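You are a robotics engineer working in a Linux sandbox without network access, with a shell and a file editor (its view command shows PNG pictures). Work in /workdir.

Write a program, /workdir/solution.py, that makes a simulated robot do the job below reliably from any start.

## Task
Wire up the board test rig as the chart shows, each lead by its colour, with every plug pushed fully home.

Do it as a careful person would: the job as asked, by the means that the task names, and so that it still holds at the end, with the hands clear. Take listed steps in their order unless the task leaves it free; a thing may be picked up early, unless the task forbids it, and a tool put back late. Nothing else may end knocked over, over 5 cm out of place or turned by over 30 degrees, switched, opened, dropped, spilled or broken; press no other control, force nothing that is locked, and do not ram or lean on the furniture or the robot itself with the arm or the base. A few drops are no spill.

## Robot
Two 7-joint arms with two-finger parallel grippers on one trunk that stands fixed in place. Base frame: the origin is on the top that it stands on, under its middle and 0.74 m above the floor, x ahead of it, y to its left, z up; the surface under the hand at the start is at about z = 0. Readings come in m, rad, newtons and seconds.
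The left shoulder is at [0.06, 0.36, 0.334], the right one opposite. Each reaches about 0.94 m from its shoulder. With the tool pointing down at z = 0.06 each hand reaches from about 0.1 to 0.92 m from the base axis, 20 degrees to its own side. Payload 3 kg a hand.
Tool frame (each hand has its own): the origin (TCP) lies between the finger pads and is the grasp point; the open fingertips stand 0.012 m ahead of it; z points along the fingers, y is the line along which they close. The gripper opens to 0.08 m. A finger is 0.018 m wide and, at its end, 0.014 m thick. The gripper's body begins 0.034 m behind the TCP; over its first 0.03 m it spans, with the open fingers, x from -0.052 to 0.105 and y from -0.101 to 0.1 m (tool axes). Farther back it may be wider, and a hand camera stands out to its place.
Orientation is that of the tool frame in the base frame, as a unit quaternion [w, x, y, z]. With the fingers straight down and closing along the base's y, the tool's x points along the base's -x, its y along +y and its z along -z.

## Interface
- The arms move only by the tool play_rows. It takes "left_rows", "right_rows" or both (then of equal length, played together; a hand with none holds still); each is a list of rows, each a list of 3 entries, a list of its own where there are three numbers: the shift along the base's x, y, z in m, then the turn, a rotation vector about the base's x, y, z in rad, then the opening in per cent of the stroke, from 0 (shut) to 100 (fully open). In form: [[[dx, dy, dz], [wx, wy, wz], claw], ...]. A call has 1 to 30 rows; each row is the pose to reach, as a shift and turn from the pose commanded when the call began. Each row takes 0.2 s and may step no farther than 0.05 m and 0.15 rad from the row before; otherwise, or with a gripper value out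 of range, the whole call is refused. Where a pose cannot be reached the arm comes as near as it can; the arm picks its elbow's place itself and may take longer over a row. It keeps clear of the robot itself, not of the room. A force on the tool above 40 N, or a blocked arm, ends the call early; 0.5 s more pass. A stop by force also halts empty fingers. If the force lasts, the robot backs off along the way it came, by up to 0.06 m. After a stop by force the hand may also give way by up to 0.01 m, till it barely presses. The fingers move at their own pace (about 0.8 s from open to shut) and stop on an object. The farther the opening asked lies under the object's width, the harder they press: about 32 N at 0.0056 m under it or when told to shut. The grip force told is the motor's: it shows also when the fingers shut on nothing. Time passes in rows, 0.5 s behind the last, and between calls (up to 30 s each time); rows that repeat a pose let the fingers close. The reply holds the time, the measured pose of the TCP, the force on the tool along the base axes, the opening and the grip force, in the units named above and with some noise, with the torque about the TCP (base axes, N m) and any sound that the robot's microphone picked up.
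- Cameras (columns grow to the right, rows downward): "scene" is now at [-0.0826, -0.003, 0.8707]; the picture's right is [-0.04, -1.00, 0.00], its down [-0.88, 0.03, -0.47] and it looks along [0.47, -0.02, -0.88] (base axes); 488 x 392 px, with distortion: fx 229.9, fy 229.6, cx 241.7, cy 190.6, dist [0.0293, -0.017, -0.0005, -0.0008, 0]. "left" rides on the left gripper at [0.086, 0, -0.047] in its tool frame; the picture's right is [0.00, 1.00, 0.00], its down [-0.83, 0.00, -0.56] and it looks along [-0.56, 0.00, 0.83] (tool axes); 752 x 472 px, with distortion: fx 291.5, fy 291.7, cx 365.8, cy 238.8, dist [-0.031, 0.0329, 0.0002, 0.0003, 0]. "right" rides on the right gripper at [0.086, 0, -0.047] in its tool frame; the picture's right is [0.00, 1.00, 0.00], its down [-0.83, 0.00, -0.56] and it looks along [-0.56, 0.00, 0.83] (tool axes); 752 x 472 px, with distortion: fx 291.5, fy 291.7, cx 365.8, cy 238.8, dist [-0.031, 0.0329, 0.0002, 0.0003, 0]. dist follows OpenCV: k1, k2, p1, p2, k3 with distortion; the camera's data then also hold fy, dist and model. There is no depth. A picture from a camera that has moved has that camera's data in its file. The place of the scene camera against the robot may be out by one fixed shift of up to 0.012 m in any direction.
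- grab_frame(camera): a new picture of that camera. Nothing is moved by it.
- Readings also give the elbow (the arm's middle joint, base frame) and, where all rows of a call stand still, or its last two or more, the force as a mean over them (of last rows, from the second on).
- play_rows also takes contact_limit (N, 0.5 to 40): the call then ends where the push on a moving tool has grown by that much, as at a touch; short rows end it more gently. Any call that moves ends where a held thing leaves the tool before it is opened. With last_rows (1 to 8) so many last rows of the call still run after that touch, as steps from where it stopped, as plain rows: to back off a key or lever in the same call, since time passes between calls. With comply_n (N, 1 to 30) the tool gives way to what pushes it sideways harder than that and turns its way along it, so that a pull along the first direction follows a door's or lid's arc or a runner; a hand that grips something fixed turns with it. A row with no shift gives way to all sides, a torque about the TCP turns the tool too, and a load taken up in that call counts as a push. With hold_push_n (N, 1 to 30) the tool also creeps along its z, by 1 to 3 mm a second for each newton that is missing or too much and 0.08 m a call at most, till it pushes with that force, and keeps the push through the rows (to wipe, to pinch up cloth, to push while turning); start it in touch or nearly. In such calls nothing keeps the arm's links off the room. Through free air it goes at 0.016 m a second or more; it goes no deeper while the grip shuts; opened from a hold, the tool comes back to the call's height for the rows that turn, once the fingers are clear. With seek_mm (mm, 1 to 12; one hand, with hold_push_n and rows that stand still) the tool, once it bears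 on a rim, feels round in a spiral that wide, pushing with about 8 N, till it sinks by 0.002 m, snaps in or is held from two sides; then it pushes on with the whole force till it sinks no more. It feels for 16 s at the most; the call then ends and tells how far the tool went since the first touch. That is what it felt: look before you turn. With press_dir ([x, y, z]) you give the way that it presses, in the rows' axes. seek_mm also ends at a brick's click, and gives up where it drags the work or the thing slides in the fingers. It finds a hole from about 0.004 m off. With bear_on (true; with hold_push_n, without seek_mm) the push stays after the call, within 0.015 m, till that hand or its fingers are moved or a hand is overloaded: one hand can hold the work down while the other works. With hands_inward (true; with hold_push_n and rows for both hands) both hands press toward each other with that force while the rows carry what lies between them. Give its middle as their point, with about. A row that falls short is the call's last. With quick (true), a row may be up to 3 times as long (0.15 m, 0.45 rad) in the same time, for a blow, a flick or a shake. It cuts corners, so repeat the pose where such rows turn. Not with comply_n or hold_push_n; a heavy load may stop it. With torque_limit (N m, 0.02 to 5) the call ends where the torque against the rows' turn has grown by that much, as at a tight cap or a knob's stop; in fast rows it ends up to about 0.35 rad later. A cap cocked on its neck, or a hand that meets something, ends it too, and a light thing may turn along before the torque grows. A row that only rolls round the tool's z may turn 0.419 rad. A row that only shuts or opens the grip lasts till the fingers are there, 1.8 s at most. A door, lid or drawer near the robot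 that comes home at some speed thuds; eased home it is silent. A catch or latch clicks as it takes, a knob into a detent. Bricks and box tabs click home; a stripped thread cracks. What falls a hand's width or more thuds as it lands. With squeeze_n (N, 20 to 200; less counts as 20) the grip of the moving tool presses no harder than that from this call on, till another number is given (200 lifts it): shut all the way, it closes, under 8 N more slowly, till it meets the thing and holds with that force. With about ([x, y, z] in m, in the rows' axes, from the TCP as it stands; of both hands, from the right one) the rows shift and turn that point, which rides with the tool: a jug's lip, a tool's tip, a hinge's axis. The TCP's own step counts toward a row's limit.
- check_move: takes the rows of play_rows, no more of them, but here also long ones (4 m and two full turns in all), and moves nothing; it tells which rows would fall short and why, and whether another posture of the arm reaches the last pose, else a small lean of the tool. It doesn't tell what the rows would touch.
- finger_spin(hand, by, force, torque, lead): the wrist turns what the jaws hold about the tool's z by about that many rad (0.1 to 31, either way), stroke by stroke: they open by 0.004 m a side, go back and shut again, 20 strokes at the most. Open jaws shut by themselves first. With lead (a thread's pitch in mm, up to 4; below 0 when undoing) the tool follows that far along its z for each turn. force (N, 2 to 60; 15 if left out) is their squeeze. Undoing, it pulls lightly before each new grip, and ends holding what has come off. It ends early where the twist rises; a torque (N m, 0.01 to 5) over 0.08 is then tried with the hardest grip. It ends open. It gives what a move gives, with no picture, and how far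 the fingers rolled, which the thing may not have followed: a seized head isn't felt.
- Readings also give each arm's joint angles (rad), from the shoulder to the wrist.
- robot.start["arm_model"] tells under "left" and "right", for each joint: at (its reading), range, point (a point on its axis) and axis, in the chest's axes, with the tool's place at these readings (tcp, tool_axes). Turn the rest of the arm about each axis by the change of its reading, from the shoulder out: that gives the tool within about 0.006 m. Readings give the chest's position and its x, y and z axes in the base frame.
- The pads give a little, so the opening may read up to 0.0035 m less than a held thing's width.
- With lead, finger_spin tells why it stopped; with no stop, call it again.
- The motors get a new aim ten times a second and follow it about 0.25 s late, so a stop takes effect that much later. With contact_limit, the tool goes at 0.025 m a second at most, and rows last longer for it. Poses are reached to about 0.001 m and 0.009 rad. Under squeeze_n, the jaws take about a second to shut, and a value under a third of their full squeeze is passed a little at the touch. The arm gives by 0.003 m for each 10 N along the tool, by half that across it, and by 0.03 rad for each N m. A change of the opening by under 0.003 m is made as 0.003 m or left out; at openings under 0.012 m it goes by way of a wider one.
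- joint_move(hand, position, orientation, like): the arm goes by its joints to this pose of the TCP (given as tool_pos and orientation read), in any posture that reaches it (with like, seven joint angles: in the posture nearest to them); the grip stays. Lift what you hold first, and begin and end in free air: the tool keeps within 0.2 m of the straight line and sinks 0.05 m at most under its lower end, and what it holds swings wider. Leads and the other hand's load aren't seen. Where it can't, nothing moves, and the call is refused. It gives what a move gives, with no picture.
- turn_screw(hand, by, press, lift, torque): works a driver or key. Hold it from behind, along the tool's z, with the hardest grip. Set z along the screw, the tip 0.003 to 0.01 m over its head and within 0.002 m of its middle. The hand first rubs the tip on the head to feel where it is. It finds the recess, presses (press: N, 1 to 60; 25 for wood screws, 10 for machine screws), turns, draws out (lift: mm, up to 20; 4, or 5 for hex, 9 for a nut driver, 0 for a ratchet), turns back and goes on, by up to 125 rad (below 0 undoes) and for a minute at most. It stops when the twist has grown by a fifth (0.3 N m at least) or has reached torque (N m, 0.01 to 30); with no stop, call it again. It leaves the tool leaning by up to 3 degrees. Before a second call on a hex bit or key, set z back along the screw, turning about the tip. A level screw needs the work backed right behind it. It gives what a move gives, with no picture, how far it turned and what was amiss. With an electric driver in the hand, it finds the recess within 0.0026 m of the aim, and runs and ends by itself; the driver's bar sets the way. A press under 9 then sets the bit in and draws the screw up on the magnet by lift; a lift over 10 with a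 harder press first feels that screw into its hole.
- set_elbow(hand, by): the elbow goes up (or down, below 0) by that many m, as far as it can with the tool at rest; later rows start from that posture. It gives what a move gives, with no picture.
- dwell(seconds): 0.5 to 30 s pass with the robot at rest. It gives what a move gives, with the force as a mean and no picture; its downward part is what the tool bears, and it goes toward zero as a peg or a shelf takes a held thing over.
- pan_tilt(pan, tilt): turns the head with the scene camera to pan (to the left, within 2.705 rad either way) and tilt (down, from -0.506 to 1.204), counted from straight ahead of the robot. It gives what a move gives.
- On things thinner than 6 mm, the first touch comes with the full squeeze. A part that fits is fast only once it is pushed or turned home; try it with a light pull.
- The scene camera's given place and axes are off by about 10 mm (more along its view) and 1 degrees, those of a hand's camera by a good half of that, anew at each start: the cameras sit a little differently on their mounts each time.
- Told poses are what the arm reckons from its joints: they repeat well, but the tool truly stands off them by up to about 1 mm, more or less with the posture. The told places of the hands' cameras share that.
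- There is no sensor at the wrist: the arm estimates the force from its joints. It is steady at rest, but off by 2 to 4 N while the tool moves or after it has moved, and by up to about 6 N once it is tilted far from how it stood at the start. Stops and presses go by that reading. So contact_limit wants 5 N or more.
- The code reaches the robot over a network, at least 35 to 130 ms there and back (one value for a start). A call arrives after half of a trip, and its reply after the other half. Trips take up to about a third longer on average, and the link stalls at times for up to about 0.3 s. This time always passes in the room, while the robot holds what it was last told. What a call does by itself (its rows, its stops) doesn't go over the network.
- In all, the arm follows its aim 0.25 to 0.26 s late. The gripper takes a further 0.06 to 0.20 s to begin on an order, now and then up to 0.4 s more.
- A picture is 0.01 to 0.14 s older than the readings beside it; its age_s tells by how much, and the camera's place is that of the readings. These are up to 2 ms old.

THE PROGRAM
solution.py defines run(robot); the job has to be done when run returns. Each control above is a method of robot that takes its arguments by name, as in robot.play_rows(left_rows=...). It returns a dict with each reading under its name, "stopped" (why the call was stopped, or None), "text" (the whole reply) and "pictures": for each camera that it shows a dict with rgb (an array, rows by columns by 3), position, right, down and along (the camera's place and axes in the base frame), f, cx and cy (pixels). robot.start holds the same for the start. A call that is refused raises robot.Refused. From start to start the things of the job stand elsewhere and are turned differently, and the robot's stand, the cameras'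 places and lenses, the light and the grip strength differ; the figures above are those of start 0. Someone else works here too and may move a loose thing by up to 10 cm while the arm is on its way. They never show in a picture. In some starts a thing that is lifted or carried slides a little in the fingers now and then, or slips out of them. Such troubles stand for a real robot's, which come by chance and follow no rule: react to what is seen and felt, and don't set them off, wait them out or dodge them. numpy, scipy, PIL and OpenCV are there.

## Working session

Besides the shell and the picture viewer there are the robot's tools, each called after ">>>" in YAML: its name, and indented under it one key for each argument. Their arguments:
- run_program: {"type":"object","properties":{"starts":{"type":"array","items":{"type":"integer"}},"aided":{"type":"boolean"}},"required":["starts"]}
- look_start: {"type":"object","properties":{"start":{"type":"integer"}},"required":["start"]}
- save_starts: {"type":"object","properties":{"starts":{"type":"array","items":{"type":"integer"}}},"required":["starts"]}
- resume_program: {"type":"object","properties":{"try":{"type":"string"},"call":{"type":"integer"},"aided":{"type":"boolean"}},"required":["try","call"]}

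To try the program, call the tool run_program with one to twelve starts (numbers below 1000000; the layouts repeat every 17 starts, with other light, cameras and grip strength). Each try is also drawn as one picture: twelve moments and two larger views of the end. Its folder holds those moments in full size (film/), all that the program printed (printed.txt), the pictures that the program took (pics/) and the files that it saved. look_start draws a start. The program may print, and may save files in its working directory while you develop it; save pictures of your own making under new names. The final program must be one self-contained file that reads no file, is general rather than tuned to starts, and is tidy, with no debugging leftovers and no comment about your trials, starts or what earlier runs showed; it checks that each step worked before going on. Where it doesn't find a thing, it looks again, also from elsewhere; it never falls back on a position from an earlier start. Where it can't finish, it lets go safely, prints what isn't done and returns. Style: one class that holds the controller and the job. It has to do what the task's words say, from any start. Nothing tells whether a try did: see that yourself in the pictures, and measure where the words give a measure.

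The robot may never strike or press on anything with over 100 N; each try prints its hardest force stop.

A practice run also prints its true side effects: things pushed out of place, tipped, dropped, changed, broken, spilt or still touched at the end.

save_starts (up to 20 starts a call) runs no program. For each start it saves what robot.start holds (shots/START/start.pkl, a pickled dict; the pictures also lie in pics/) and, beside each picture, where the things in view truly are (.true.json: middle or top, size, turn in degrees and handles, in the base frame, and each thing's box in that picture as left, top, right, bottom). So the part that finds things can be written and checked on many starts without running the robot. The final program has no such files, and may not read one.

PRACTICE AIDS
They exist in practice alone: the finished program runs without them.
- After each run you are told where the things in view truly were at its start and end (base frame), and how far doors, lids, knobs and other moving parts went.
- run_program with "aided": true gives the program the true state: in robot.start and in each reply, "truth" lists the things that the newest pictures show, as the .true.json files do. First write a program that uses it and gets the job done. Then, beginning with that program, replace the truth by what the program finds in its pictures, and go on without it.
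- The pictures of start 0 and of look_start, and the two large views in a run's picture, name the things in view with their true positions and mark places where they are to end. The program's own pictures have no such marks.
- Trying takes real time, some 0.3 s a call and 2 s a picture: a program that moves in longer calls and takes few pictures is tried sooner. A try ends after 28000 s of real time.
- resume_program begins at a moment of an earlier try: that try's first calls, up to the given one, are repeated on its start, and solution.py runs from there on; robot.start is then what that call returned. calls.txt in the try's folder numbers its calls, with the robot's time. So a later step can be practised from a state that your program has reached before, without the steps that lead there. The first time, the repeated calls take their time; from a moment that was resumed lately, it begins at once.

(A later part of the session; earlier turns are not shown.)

>>> run_program:
  starts: [119,120,121,124,125,126,127,128,133,134,135,145]
  aided: false

```text
start 119: the program ran to its end; ended at 1290 s after 628 calls; force stops 0; side effects: none; picture: runs/040_start119/film.png
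truly, at the start (base frame, m): black rig lead middle [0.313, 0.361, 0.003]; black test plug middle [0.429, 0.333, 0.006], turned -114.0 degrees; black test plug middle [0.412, 0.295, 0.006], turned -114.0 degrees; red rig lead middle [0.297, 0.137, 0.003]; red test plug middle [0.388, 0.215, 0.006], turned -59.0 degrees; red test plug middle [0.409, 0.179, 0.006], turned -59.0 degrees; green rig lead middle [0.249, -0.031, 0.003]; green test plug middle [0.336, 0.053, 0.006], turned -58.0 degrees; green test plug middle [0.356, 0.018, 0.006], turned -55.0 degrees; yellow rig lead middle [0.249, -0.067, 0.003]; yellow test plug middle [0.37, -0.033, 0.006], turned -76.0 degrees; yellow test plug middle [0.363, -0.068, 0.006], turned -82.0 degrees; white rig lead middle [0.317, -0.169, 0.002]; white test plug middle [0.423, -0.118, 0.005], turned -75.0 degrees; white test plug middle [0.434, -0.158, 0.005], turned -75.0 degrees; blue rig lead middle [0.246, -0.308, 0.003]
truly, at the end (base frame, m): black rig lead middle [0.386, 0.127, 0.028]; black test plug middle [0.457, 0.239, 0.04], turned -89.0 degrees; black test plug middle [0.458, 0.018, 0.04], turned -152.0 degrees; red rig lead middle [0.344, 0.246, 0.02]; red test plug middle [0.458, 0.311, 0.04], turned -90.0 degrees; red test plug middle [0.457, 0.183, 0.04], turned -90.0 degrees; green rig lead middle [0.38, -0.081, 0.026]; green test plug middle [0.458, -0.185, 0.04], turned -90.0 degrees; yellow rig lead middle [0.364, 0.04, 0.019]; yellow test plug middle [0.458, 0.111, 0.04], turned -90.0 degrees; yellow test plug middle [0.458, 0.054, 0.04], turned -90.0 degrees; white rig lead middle [0.349, -0.171, 0.019]; white test plug middle [0.455, -0.09, 0.04], turned -90.0 degrees; white test plug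 middle [0.455, -0.257, 0.04], turned -91.0 degrees; blue rig lead middle [0.356, -0.079, 0.027]; blue test plug middle [0.457, -0.018, 0.04], turned 47.0 degrees
plugged 12 t 1289.7 calls 628

start 120: the program ran to its end; ended at 1193 s after 604 calls; force stops 0; side effects: none; picture: runs/040_start120/film.png
truly, at the start (base frame, m): black rig lead middle [0.225, 0.242, 0.003]; red rig lead middle [0.21, 0.069, 0.003]; green rig lead middle [0.316, 0.014, 0.003]; green test plug middle [0.421, 0.07, 0.006], turned -72.0 degrees; green test plug middle [0.434, 0.03, 0.006], turned -72.0 degrees; yellow rig lead middle [0.317, -0.115, 0.005]; yellow test plug middle [0.41, -0.041, 0.006], turned -65.0 degrees; yellow test plug middle [0.432, -0.075, 0.006], turned -61.0 degrees; white rig lead middle [0.319, -0.128, 0.003]; white test plug middle [0.439, -0.127, 0.005], turned -105.0 degrees; white test plug middle [0.425, -0.169, 0.005], turned -91.0 degrees; blue rig lead middle [0.234, -0.248, 0.003]
truly, at the end (base frame, m): black rig lead middle [0.384, 0.127, 0.028]; black test plug middle [0.457, 0.239, 0.04], turned -89.0 degrees; red rig lead middle [0.354, 0.245, 0.021]; red test plug middle [0.458, 0.183, 0.04], turned -90.0 degrees; red test plug middle [0.458, 0.311, 0.04], turned -90.0 degrees; green rig lead middle [0.361, -0.119, 0.025]; yellow rig lead middle [0.352, 0.106, 0.018]; yellow test plug middle [0.458, 0.111, 0.04], turned -97.0 degrees; white rig lead middle [0.348, -0.173, 0.019]; blue rig lead middle [0.356, -0.08, 0.027]
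plugged 12 t 1192.7 calls 604

start 121: the program ran to its end; ended at 929 s after 500 calls; force stops 0; side effects: none; picture: runs/040_start121/film.png
truly, at the start (base frame, m): black rig lead middle [0.189, 0.102, 0.003]; red rig lead middle [0.291, 0.093, 0.004]; red test plug middle [0.399, 0.142, 0.006], turned -76.0 degrees; red test plug middle [0.41, 0.101, 0.006], turned -76.0 degrees; green rig lead middle [0.31, -0.023, 0.003]; green test plug middle [0.405, 0.05, 0.006], turned -63.0 degrees; green test plug middle [0.425, 0.012, 0.006], turned -63.0 degrees; yellow rig lead middle [0.282, -0.11, 0.003]; yellow test plug middle [0.402, -0.108, 0.006], turned -99.0 degrees; yellow test plug middle [0.396, -0.15, 0.006], turned -99.0 degrees; white rig lead middle [0.285, -0.209, 0.002]; white test plug middle [0.402, -0.218, 0.005], turned -105.0 degrees; white test plug middle [0.392, -0.259, 0.005], turned -105.0 degrees; blue rig lead middle [0.294, -0.385, 0.003]; blue test plug middle [0.399, -0.327, 0.006], turned -71.0 degrees
truly, at the end (base frame, m): black rig lead middle [0.363, 0.081, 0.026]; black test plug middle [0.457, 0.189, 0.04], turned 168.0 degrees; red rig lead middle [0.359, 0.195, 0.02]; red test plug middle [0.458, 0.133, 0.04], turned -90.0 degrees; red test plug middle [0.457, 0.261, 0.04], turned -90.0 degrees; green rig lead middle [0.36, -0.174, 0.025]; yellow rig lead middle [0.356, 0.001, 0.021]; yellow test plug middle [0.458, 0.061, 0.04], turned -90.0 degrees; yellow test plug middle [0.458, 0.004, 0.04], turned -90.0 degrees; white rig lead middle [0.373, -0.193, 0.03]; blue rig lead middle [0.363, -0.155, 0.038]
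plugged 12 t 928.7 calls 500

start 124: the program ran to its end; ended at 1173 s after 598 calls; force stops 0; side effects: none; picture: runs/040_start124/film.png
truly, at the start (base frame, m): black rig lead middle [0.28, 0.311, 0.003]; black test plug middle [0.395, 0.278, 0.006], turned -116.0 degrees; black test plug middle [0.377, 0.24, 0.006], turned -116.0 degrees; red rig lead middle [0.218, 0.153, 0.003]; red test plug middle [0.335, 0.183, 0.006], turned -86.0 degrees; red test plug middle [0.338, 0.141, 0.006], turned -86.0 degrees; green rig lead middle [0.305, 0.099, 0.002]; green test plug middle [0.414, 0.155, 0.006], turned -82.0 degrees; green test plug middle [0.42, 0.113, 0.006], turned -82.0 degrees; yellow rig lead middle [0.317, -0.01, 0.003]; yellow test plug middle [0.412, 0.064, 0.006], turned -62.0 degrees; yellow test plug middle [0.431, 0.027, 0.006], turned -62.0 degrees; white rig lead middle [0.309, -0.129, 0.002]; white test plug middle [0.427, -0.134, 0.005], turned -102.0 degrees; white test plug middle [0.418, -0.175, 0.005], turned -102.0 degrees; blue rig lead middle [0.264, -0.314, 0.003]
truly, at the end (base frame, m): black rig lead middle [0.383, 0.127, 0.03]; black test plug middle [0.457, 0.239, 0.04], turned -89.0 degrees; red rig lead middle [0.354, 0.245, 0.021]; red test plug middle [0.457, 0.183, 0.04], turned -90.0 degrees; red test plug middle [0.458, 0.311, 0.04], turned -90.0 degrees; green rig lead middle [0.359, -0.117, 0.021]; green test plug middle [0.458, -0.054, 0.04], turned -90.0 degrees; yellow rig lead middle [0.341, 0.084, 0.02]; yellow test plug middle [0.457, 0.111, 0.04], turned -90.0 degrees; yellow test plug middle [0.458, 0.054, 0.04], turned -90.0 degrees; white rig lead middle [0.352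, -0.179, 0.021]; white test plug middle [0.455, -0.09, 0.04], turned -89.0 degrees; white test plug middle [0.455, -0.257, 0.04], turned -91.0 degrees; blue rig lead middle [0.363, -0.1, 0.028]
plugged 12 t 1172.8 calls 598

start 125: the program ran to its end; ended at 1402 s after 684 calls; force stops 0; side effects: none; picture: runs/040_start125/film.png
truly, at the start (base frame, m): black rig lead middle [0.25, 0.238, 0.003]; black test plug middle [0.346, 0.309, 0.006], turned -62.0 degrees; red rig lead middle [0.24, 0.177, 0.004]; red test plug middle [0.36, 0.179, 0.006], turned -98.0 degrees; red test plug middle [0.354, 0.138, 0.006], turned -99.0 degrees; green rig lead middle [0.26, 0.057, 0.003]; yellow rig lead middle [0.281, -0.091, 0.004]; yellow test plug middle [0.393, -0.044, 0.006], turned -81.0 degrees; yellow test plug middle [0.401, -0.085, 0.006], turned -77.0 degrees; white rig lead middle [0.27, -0.099, 0.004]; white test plug middle [0.379, -0.144, 0.005], turned -126.0 degrees; white test plug middle [0.355, -0.179, 0.005], turned -119.0 degrees; blue rig lead middle [0.312, -0.27, 0.003]; blue test plug middle [0.429, -0.246, 0.006], turned -89.0 degrees; blue test plug middle [0.43, -0.288, 0.006], turned -89.0 degrees
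truly, at the end (base frame, m): black rig lead middle [0.385, 0.127, 0.027]; black test plug middle [0.458, 0.239, 0.04], turned -89.0 degrees; red rig lead middle [0.354, 0.245, 0.021]; red test plug middle [0.458, 0.183, 0.04], turned -90.0 degrees; red test plug middle [0.458, 0.311, 0.04], turned -90.0 degrees; green rig lead middle [0.36, -0.127, 0.02]; yellow rig lead middle [0.349, 0.072, 0.018]; yellow test plug middle [0.458, 0.111, 0.04], turned -90.0 degrees; white rig lead middle [0.348, -0.171, 0.019]; white test plug middle [0.455, -0.09, 0.04], turned -89.0 degrees; white test plug middle [0.455, -0.256, 0.04], turned -92.0 degrees; blue rig lead middle [0.358, -0.078, 0.027]
plugged 12 t 1402.4 calls 684

start 126: the program ran to its end; ended at 1487 s after 730 calls; force stops 0; side effects: none; picture: runs/040_start126/film.png
truly, at the start (base frame, m): black rig lead middle [0.26, 0.248, 0.003]; black test plug middle [0.362, 0.311, 0.006], turned -68.0 degrees; black test plug middle [0.377, 0.272, 0.006], turned -68.0 degrees; red rig lead middle [0.325, 0.109, 0.003]; red test plug middle [0.429, 0.163, 0.006], turned -74.0 degrees; red test plug middle [0.445, 0.129, 0.006], turned -76.0 degrees; green rig lead middle [0.236, 0.075, 0.003]; green test plug middle [0.353, 0.052, 0.006], turned -112.0 degrees; green test plug middle [0.34, 0.013, 0.006], turned -110.0 degrees; yellow rig lead middle [0.281, -0.106, 0.003]; yellow test plug middle [0.38, -0.037, 0.006], turned -63.0 degrees; yellow test plug middle [0.396, -0.076, 0.006], turned -70.0 degrees; white rig lead middle [0.25, -0.171, 0.003]; white test plug middle [0.355, -0.141, 0.005], turned -85.0 degrees; white test plug middle [0.374, -0.175, 0.005], turned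 -85.0 degrees; blue rig lead middle [0.294, -0.288, 0.003]
truly, at the end (base frame, m): black rig lead middle [0.38, 0.129, 0.032]; black test plug middle [0.457, 0.239, 0.04], turned -90.0 degrees; red rig lead middle [0.346, 0.258, 0.026]; red test plug middle [0.458, 0.183, 0.04], turned 89.0 degrees; red test plug middle [0.458, 0.311, 0.04], turned 90.0 degrees; green rig lead middle [0.377, -0.084, 0.031]; green test plug middle [0.457, -0.185, 0.04], turned -90.0 degrees; green test plug middle [0.457, -0.054, 0.04], turned -31.0 degrees; yellow rig lead middle [0.391, 0.023, 0.035]; yellow test plug middle [0.458, 0.111, 0.04], turned -90.0 degrees; yellow test plug middle [0.458, 0.054, 0.04], turned -84.0 degrees; white rig lead middle [0.348, -0.173, 0.019]; white test plug middle [0.455, -0.091, 0.04], turned -88.0 degrees; white test plug middle [0.455, -0.257, 0.04], turned -90.0 degrees; blue rig lead middle [0.358, -0.077, 0.031]
plugged 12 t 1487.1 calls 730

start 127: the program ran to its end; ended at 1088 s after 559 calls; force stops 0; side effects: none; picture: runs/040_start127/film.png
truly, at the start (base frame, m): black rig lead middle [0.278, 0.129, 0.003]; red rig lead middle [0.224, -0.027, 0.003]; red test plug middle [0.312, 0.055, 0.006], turned -57.0 degrees; red test plug middle [0.335, 0.019, 0.006], turned -57.0 degrees; green rig lead middle [0.303, -0.063, 0.003]; green test plug middle [0.418, -0.028, 0.006], turned -83.0 degrees; green test plug middle [0.423, -0.07, 0.006], turned -83.0 degrees; yellow rig lead middle [0.237, -0.124, 0.003]; yellow test plug middle [0.352, -0.09, 0.006], turned -84.0 degrees; yellow test plug middle [0.357, -0.132, 0.006], turned -84.0 degrees; white rig lead middle [0.274, -0.265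, 0.002]; white test plug middle [0.391, -0.273, 0.005], turned -104.0 degrees; white test plug middle [0.381, -0.314, 0.005], turned -104.0 degrees; blue rig lead middle [0.35, -0.423, 0.003]; blue test plug middle [0.47, -0.416, 0.006], turned -97.0 degrees; blue test plug middle [0.465, -0.457, 0.006], turned -97.0 degrees
truly, at the end (base frame, m): black rig lead middle [0.384, 0.029, 0.029]; black test plug middle [0.458, 0.139, 0.04], turned -90.0 degrees; red rig lead middle [0.354, 0.145, 0.021]; red test plug middle [0.457, 0.083, 0.04], turned -90.0 degrees; red test plug middle [0.457, 0.211, 0.04], turned -90.0 degrees; green rig lead middle [0.362, -0.212, 0.026]; yellow rig lead middle [0.345, -0.018, 0.02]; yellow test plug middle [0.457, 0.011, 0.04], turned -90.0 degrees; white rig lead middle [0.349, -0.267, 0.018]; white test plug middle [0.455, -0.19, 0.04], turned -90.0 degrees; white test plug middle [0.455, -0.357, 0.04], turned -92.0 degrees; blue rig lead middle [0.357, -0.183, 0.037]
plugged 12 t 1088.2 calls 559

start 128: the program ran to its end; ended at 1362 s after 673 calls; force stops 0; side effects: none; picture: runs/040_start128/film.png
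truly, at the start (base frame, m): black rig lead middle [0.303, 0.312, 0.005]; black test plug middle [0.404, 0.378, 0.006], turned -72.0 degrees; black test plug middle [0.421, 0.334, 0.006], turned -65.0 degrees; red rig lead middle [0.326, 0.29, 0.003]; red test plug middle [0.444, 0.262, 0.006], turned -113.0 degrees; red test plug middle [0.426, 0.224, 0.006], turned -111.0 degrees; green rig lead middle [0.24, 0.143, 0.003]; green test plug middle [0.352, 0.186, 0.006], turned -79.0 degrees; green test plug middle [0.36, 0.144, 0.006], turned -79.0 degrees; yellow rig lead middle [0.243, 0.013, 0.004]; yellow test plug middle [0.34, 0.086, 0.006], turned -62.0 degrees; yellow test plug middle [0.346, 0.063, 0.006], turned -55.0 degrees; white rig lead middle [0.261, -0.019, 0.003]; white test plug middle [0.38, -0.009, 0.005], turned -95.0 degrees; white test plug middle [0.371, -0.05, 0.005], turned -91.0 degrees; blue rig lead middle [0.309, -0.126, 0.003]
truly, at the end (base frame, m): black rig lead middle [0.397, 0.231, 0.032]; black test plug middle [0.458, 0.339, 0.04], turned 91.0 degrees; black test plug middle [0.458, 0.118, 0.04], turned -41.0 degrees; red rig lead middle [0.375, 0.312, 0.021]; red test plug middle [0.458, 0.283, 0.04], turned -90.0 degrees; red test plug middle [0.458, 0.411, 0.04], turned -90.0 degrees; green rig lead middle [0.356, -0.019, 0.021]; green test plug middle [0.458, -0.085, 0.04], turned -90.0 degrees; green test plug middle [0.458, 0.046, 0.04], turned -90.0 degrees; yellow rig lead middle [0.349, 0.168, 0.019]; yellow test plug middle [0.457, 0.154, 0.04], turned -91.0 degrees; yellow test plug middle [0.458, 0.211, 0.04], turned -90.0 degrees; white rig lead middle [0.348, -0.074, 0.02]; white test plug middle [0.455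, 0.01, 0.04], turned -89.0 degrees; white test plug middle [0.454, -0.157, 0.041], turned -91.0 degrees; blue rig lead middle [0.354, 0.015, 0.022]
plugged 12 t 1362.4 calls 673

start 133: the program ran to its end; ended at 1287 s after 665 calls; force stops 0; side effects: none; picture: runs/040_start133/film.png
truly, at the start (base frame, m): black rig lead middle [0.176, 0.088, 0.003]; black test plug middle [0.262, 0.172, 0.006], turned -57.0 degrees; black test plug middle [0.286, 0.137, 0.006], turned -56.0 degrees; red rig lead middle [0.265, 0.017, 0.004]; red test plug middle [0.37, 0.074, 0.006], turned -75.0 degrees; red test plug middle [0.385, 0.035, 0.006], turned -70.0 degrees; green rig lead middle [0.199, 0.016, 0.005]; green test plug middle [0.311, -0.027, 0.006], turned -121.0 degrees; green test plug middle [0.289, -0.062, 0.006], turned -126.0 degrees; yellow rig lead middle [0.248, -0.075, 0.003]; yellow test plug middle [0.362, -0.112, 0.006], turned -118.0 degrees; yellow test plug middle [0.343, -0.149, 0.006], turned -119.0 degrees; white rig lead middle [0.216, -0.19, 0.002]; white test plug middle [0.333, -0.203, 0.005], turned -106.0 degrees; white test plug middle [0.321, -0.243, 0.005], turned -106.0 degrees; blue rig lead middle [0.247, -0.311, 0.003]
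truly, at the end (base frame, m): black rig lead middle [0.323, 0.028, 0.024]; black test plug middle [0.407, -0.082, 0.04], turned -90.0 degrees; black test plug middle [0.408, 0.139, 0.04], turned -90.0 degrees; red rig lead middle [0.298, 0.159, 0.025]; red test plug middle [0.407, 0.083, 0.04], turned -90.0 degrees; red test plug middle [0.408, 0.211, 0.04], turned 91.0 degrees; green rig lead middle [0.309, -0.219, 0.019]; green test plug middle [0.408, -0.285, 0.04], turned -90.0 degrees; green test plug middle [0.408, -0.154, 0.04], turned -90.0 degrees; yellow rig lead middle [0.297, -0.012, 0.019]; yellow test plug middle [0.408, -0.046, 0.04], turned -90.0 degrees; yellow test plug middle [0.408, 0.011, 0.04], turned -90.0 degrees; white rig lead middle [0.299, -0.272, 0.019]; white test plug middle [0.405, -0.19, 0.04], turned -90.0 degrees; white test plug middle [0.405, -0.357, 0.04], turned -90.0 degrees; blue rig lead middle [0.311, -0.176, 0.026]
plugged 12 t 1286.8 calls 665

start 134: the program ran to its end; ended at 1688 s after 808 calls; force stops 0; side effects: none; picture: runs/040_start134/film.png
truly, at the start (base frame, m): black rig lead middle [0.288, 0.26, 0.003]; black test plug middle [0.408, 0.268, 0.006], turned -96.0 degrees; black test plug middle [0.403, 0.226, 0.006], turned -96.0 degrees; red rig lead middle [0.188, 0.113, 0.003]; green rig lead middle [0.316, 0.106, 0.003]; green test plug middle [0.424, 0.159, 0.006], turned -74.0 degrees; green test plug middle [0.435, 0.118, 0.006], turned -75.0 degrees; yellow rig lead middle [0.255, -0.071, 0.003]; yellow test plug middle [0.364, -0.021, 0.006], turned -76.0 degrees; yellow test plug middle [0.375, -0.061, 0.006], turned -76.0 degrees; white rig lead middle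 [0.327, -0.109, 0.003]; white test plug middle [0.441, -0.142, 0.005], turned -116.0 degrees; white test plug middle [0.421, -0.179, 0.005], turned -116.0 degrees; blue rig lead middle [0.266, -0.331, 0.003]
truly, at the end (base frame, m): black rig lead middle [0.383, 0.129, 0.03]; black test plug middle [0.457, 0.239, 0.04], turned -89.0 degrees; red rig lead middle [0.357, 0.244, 0.024]; red test plug middle [0.457, 0.311, 0.04], turned 92.0 degrees; red test plug middle [0.457, 0.183, 0.04], turned -90.0 degrees; green rig lead middle [0.359, -0.124, 0.018]; yellow rig lead middle [0.367, 0.129, 0.02]; yellow test plug middle [0.458, 0.111, 0.04], turned 63.0 degrees; yellow test plug middle [0.458, 0.054, 0.04], turned 89.0 degrees; white rig lead middle [0.357, -0.153, 0.017]; white test plug middle [0.455, -0.257, 0.04], turned -91.0 degrees; blue rig lead middle [0.359, -0.078, 0.026]
plugged 12 t 1688.0 calls 808

start 135: the program ran to its end; ended at 1276 s after 659 calls; force stops 0; side effects: none; picture: runs/040_start135/film.png
truly, at the start (base frame, m): black rig lead middle [0.24, 0.087, 0.003]; black test plug middle [0.322, 0.173, 0.006], turned -54.0 degrees; black test plug middle [0.347, 0.14, 0.006], turned -54.0 degrees; red rig lead middle [0.268, 0.0, 0.003]; red test plug middle [0.361, 0.076, 0.006], turned -61.0 degrees; red test plug middle [0.382, 0.04, 0.006], turned -61.0 degrees; green rig lead middle [0.257, -0.081, 0.003]; green test plug middle [0.354, -0.011, 0.006], turned -64.0 degrees; green test plug middle [0.372, -0.049, 0.006], turned -64.0 degrees; yellow rig lead middle [0.321, -0.162, 0.003]; yellow test plug middle [0.431, -0.114, 0.006], turned -76.0 degrees; yellow test plug middle [0.441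, -0.155, 0.006], turned -76.0 degrees; white rig lead middle [0.263, -0.238, 0.002]; white test plug middle [0.38, -0.247, 0.005], turned -104.0 degrees; white test plug middle [0.369, -0.287, 0.005], turned -104.0 degrees; blue rig lead middle [0.321, -0.332, 0.003]
truly, at the end (base frame, m): black rig lead middle [0.384, 0.028, 0.028]; black test plug middle [0.458, 0.139, 0.04], turned -89.0 degrees; red rig lead middle [0.354, 0.145, 0.021]; red test plug middle [0.458, 0.083, 0.04], turned -90.0 degrees; red test plug middle [0.457, 0.211, 0.04], turned -90.0 degrees; green rig lead middle [0.362, -0.227, 0.025]; yellow rig lead middle [0.35, -0.031, 0.017]; yellow test plug middle [0.458, 0.011, 0.04], turned -90.0 degrees; white rig lead middle [0.35, -0.277, 0.018]; white test plug middle [0.455, -0.19, 0.04], turned -90.0 degrees; white test plug middle [0.455, -0.357, 0.04], turned -91.0 degrees; blue rig lead middle [0.357, -0.182, 0.027]
plugged 12 t 1275.6 calls 659

start 145: the program ran to its end; ended at 1239 s after 608 calls; force stops 2, the hardest at 40 N; side effects: none; picture: runs/040_start145/film.png
truly, at the start (base frame, m): black rig lead middle [0.303, 0.312, 0.005]; black test plug middle [0.404, 0.378, 0.006], turned -72.0 degrees; black test plug middle [0.421, 0.334, 0.006], turned -65.0 degrees; red rig lead middle [0.326, 0.29, 0.003]; red test plug middle [0.444, 0.262, 0.006], turned -113.0 degrees; red test plug middle [0.426, 0.224, 0.006], turned -111.0 degrees; green rig lead middle [0.24, 0.143, 0.003]; green test plug middle [0.352, 0.186, 0.006], turned -79.0 degrees; green test plug middle [0.36, 0.144, 0.006], turned -79.0 degrees; yellow rig lead middle [0.243, 0.013, 0.004]; yellow test plug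 middle [0.346, 0.063, 0.006], turned -55.0 degrees; white rig lead middle [0.261, -0.019, 0.003]; white test plug middle [0.38, -0.009, 0.005], turned -95.0 degrees; white test plug middle [0.371, -0.05, 0.005], turned -91.0 degrees; blue rig lead middle [0.309, -0.126, 0.003]; blue test plug middle [0.428, -0.141, 0.006], turned -107.0 degrees
truly, at the end (base frame, m): black rig lead middle [0.388, 0.232, 0.034]; black test plug middle [0.458, 0.339, 0.04], turned -90.0 degrees; red rig lead middle [0.389, 0.299, 0.039]; red test plug middle [0.457, 0.283, 0.04], turned -90.0 degrees; red test plug middle [0.457, 0.411, 0.04], turned -90.0 degrees; green rig lead middle [0.355, -0.018, 0.021]; yellow rig lead middle [0.343, 0.176, 0.017]; yellow test plug middle [0.457, 0.211, 0.04], turned -90.0 degrees; white rig lead middle [0.349, -0.073, 0.02]; white test plug middle [0.455, 0.01, 0.04], turned -90.0 degrees; white test plug middle [0.455, -0.157, 0.04], turned -90.0 degrees; blue rig lead middle [0.357, 0.022, 0.028]
plugged 12 t 1238.6 calls 608
```

```bash
cd /workdir; ls; ls runs | tail -30; cp -r src dev/src_v11; wc -l src/*
```

```text
dev
pics
runs
shots
solution.py
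src
start0
035_start97
035_start98
035_start99
036_start101
037_start91
038_start92
039_start105
039_start106
039_start108
039_start109
039_start111
039_start112
039_start113
039_start114
039_start115
039_start116
039_start117
039_start118
040_start119
040_start120
040_start121
040_start124
040_start125
040_start126
040_start127
040_start128
040_start133
040_start134
040_start135
040_start145
    74 src/a_head.py
    59 src/b_geom.py
   187 src/c_kin.py
    59 src/d_cam.py
   176 src/e_sock.py
   271 src/f_plug.py
   327 src/g_plan.py
   757 src/h_job.py
  1910 total
```

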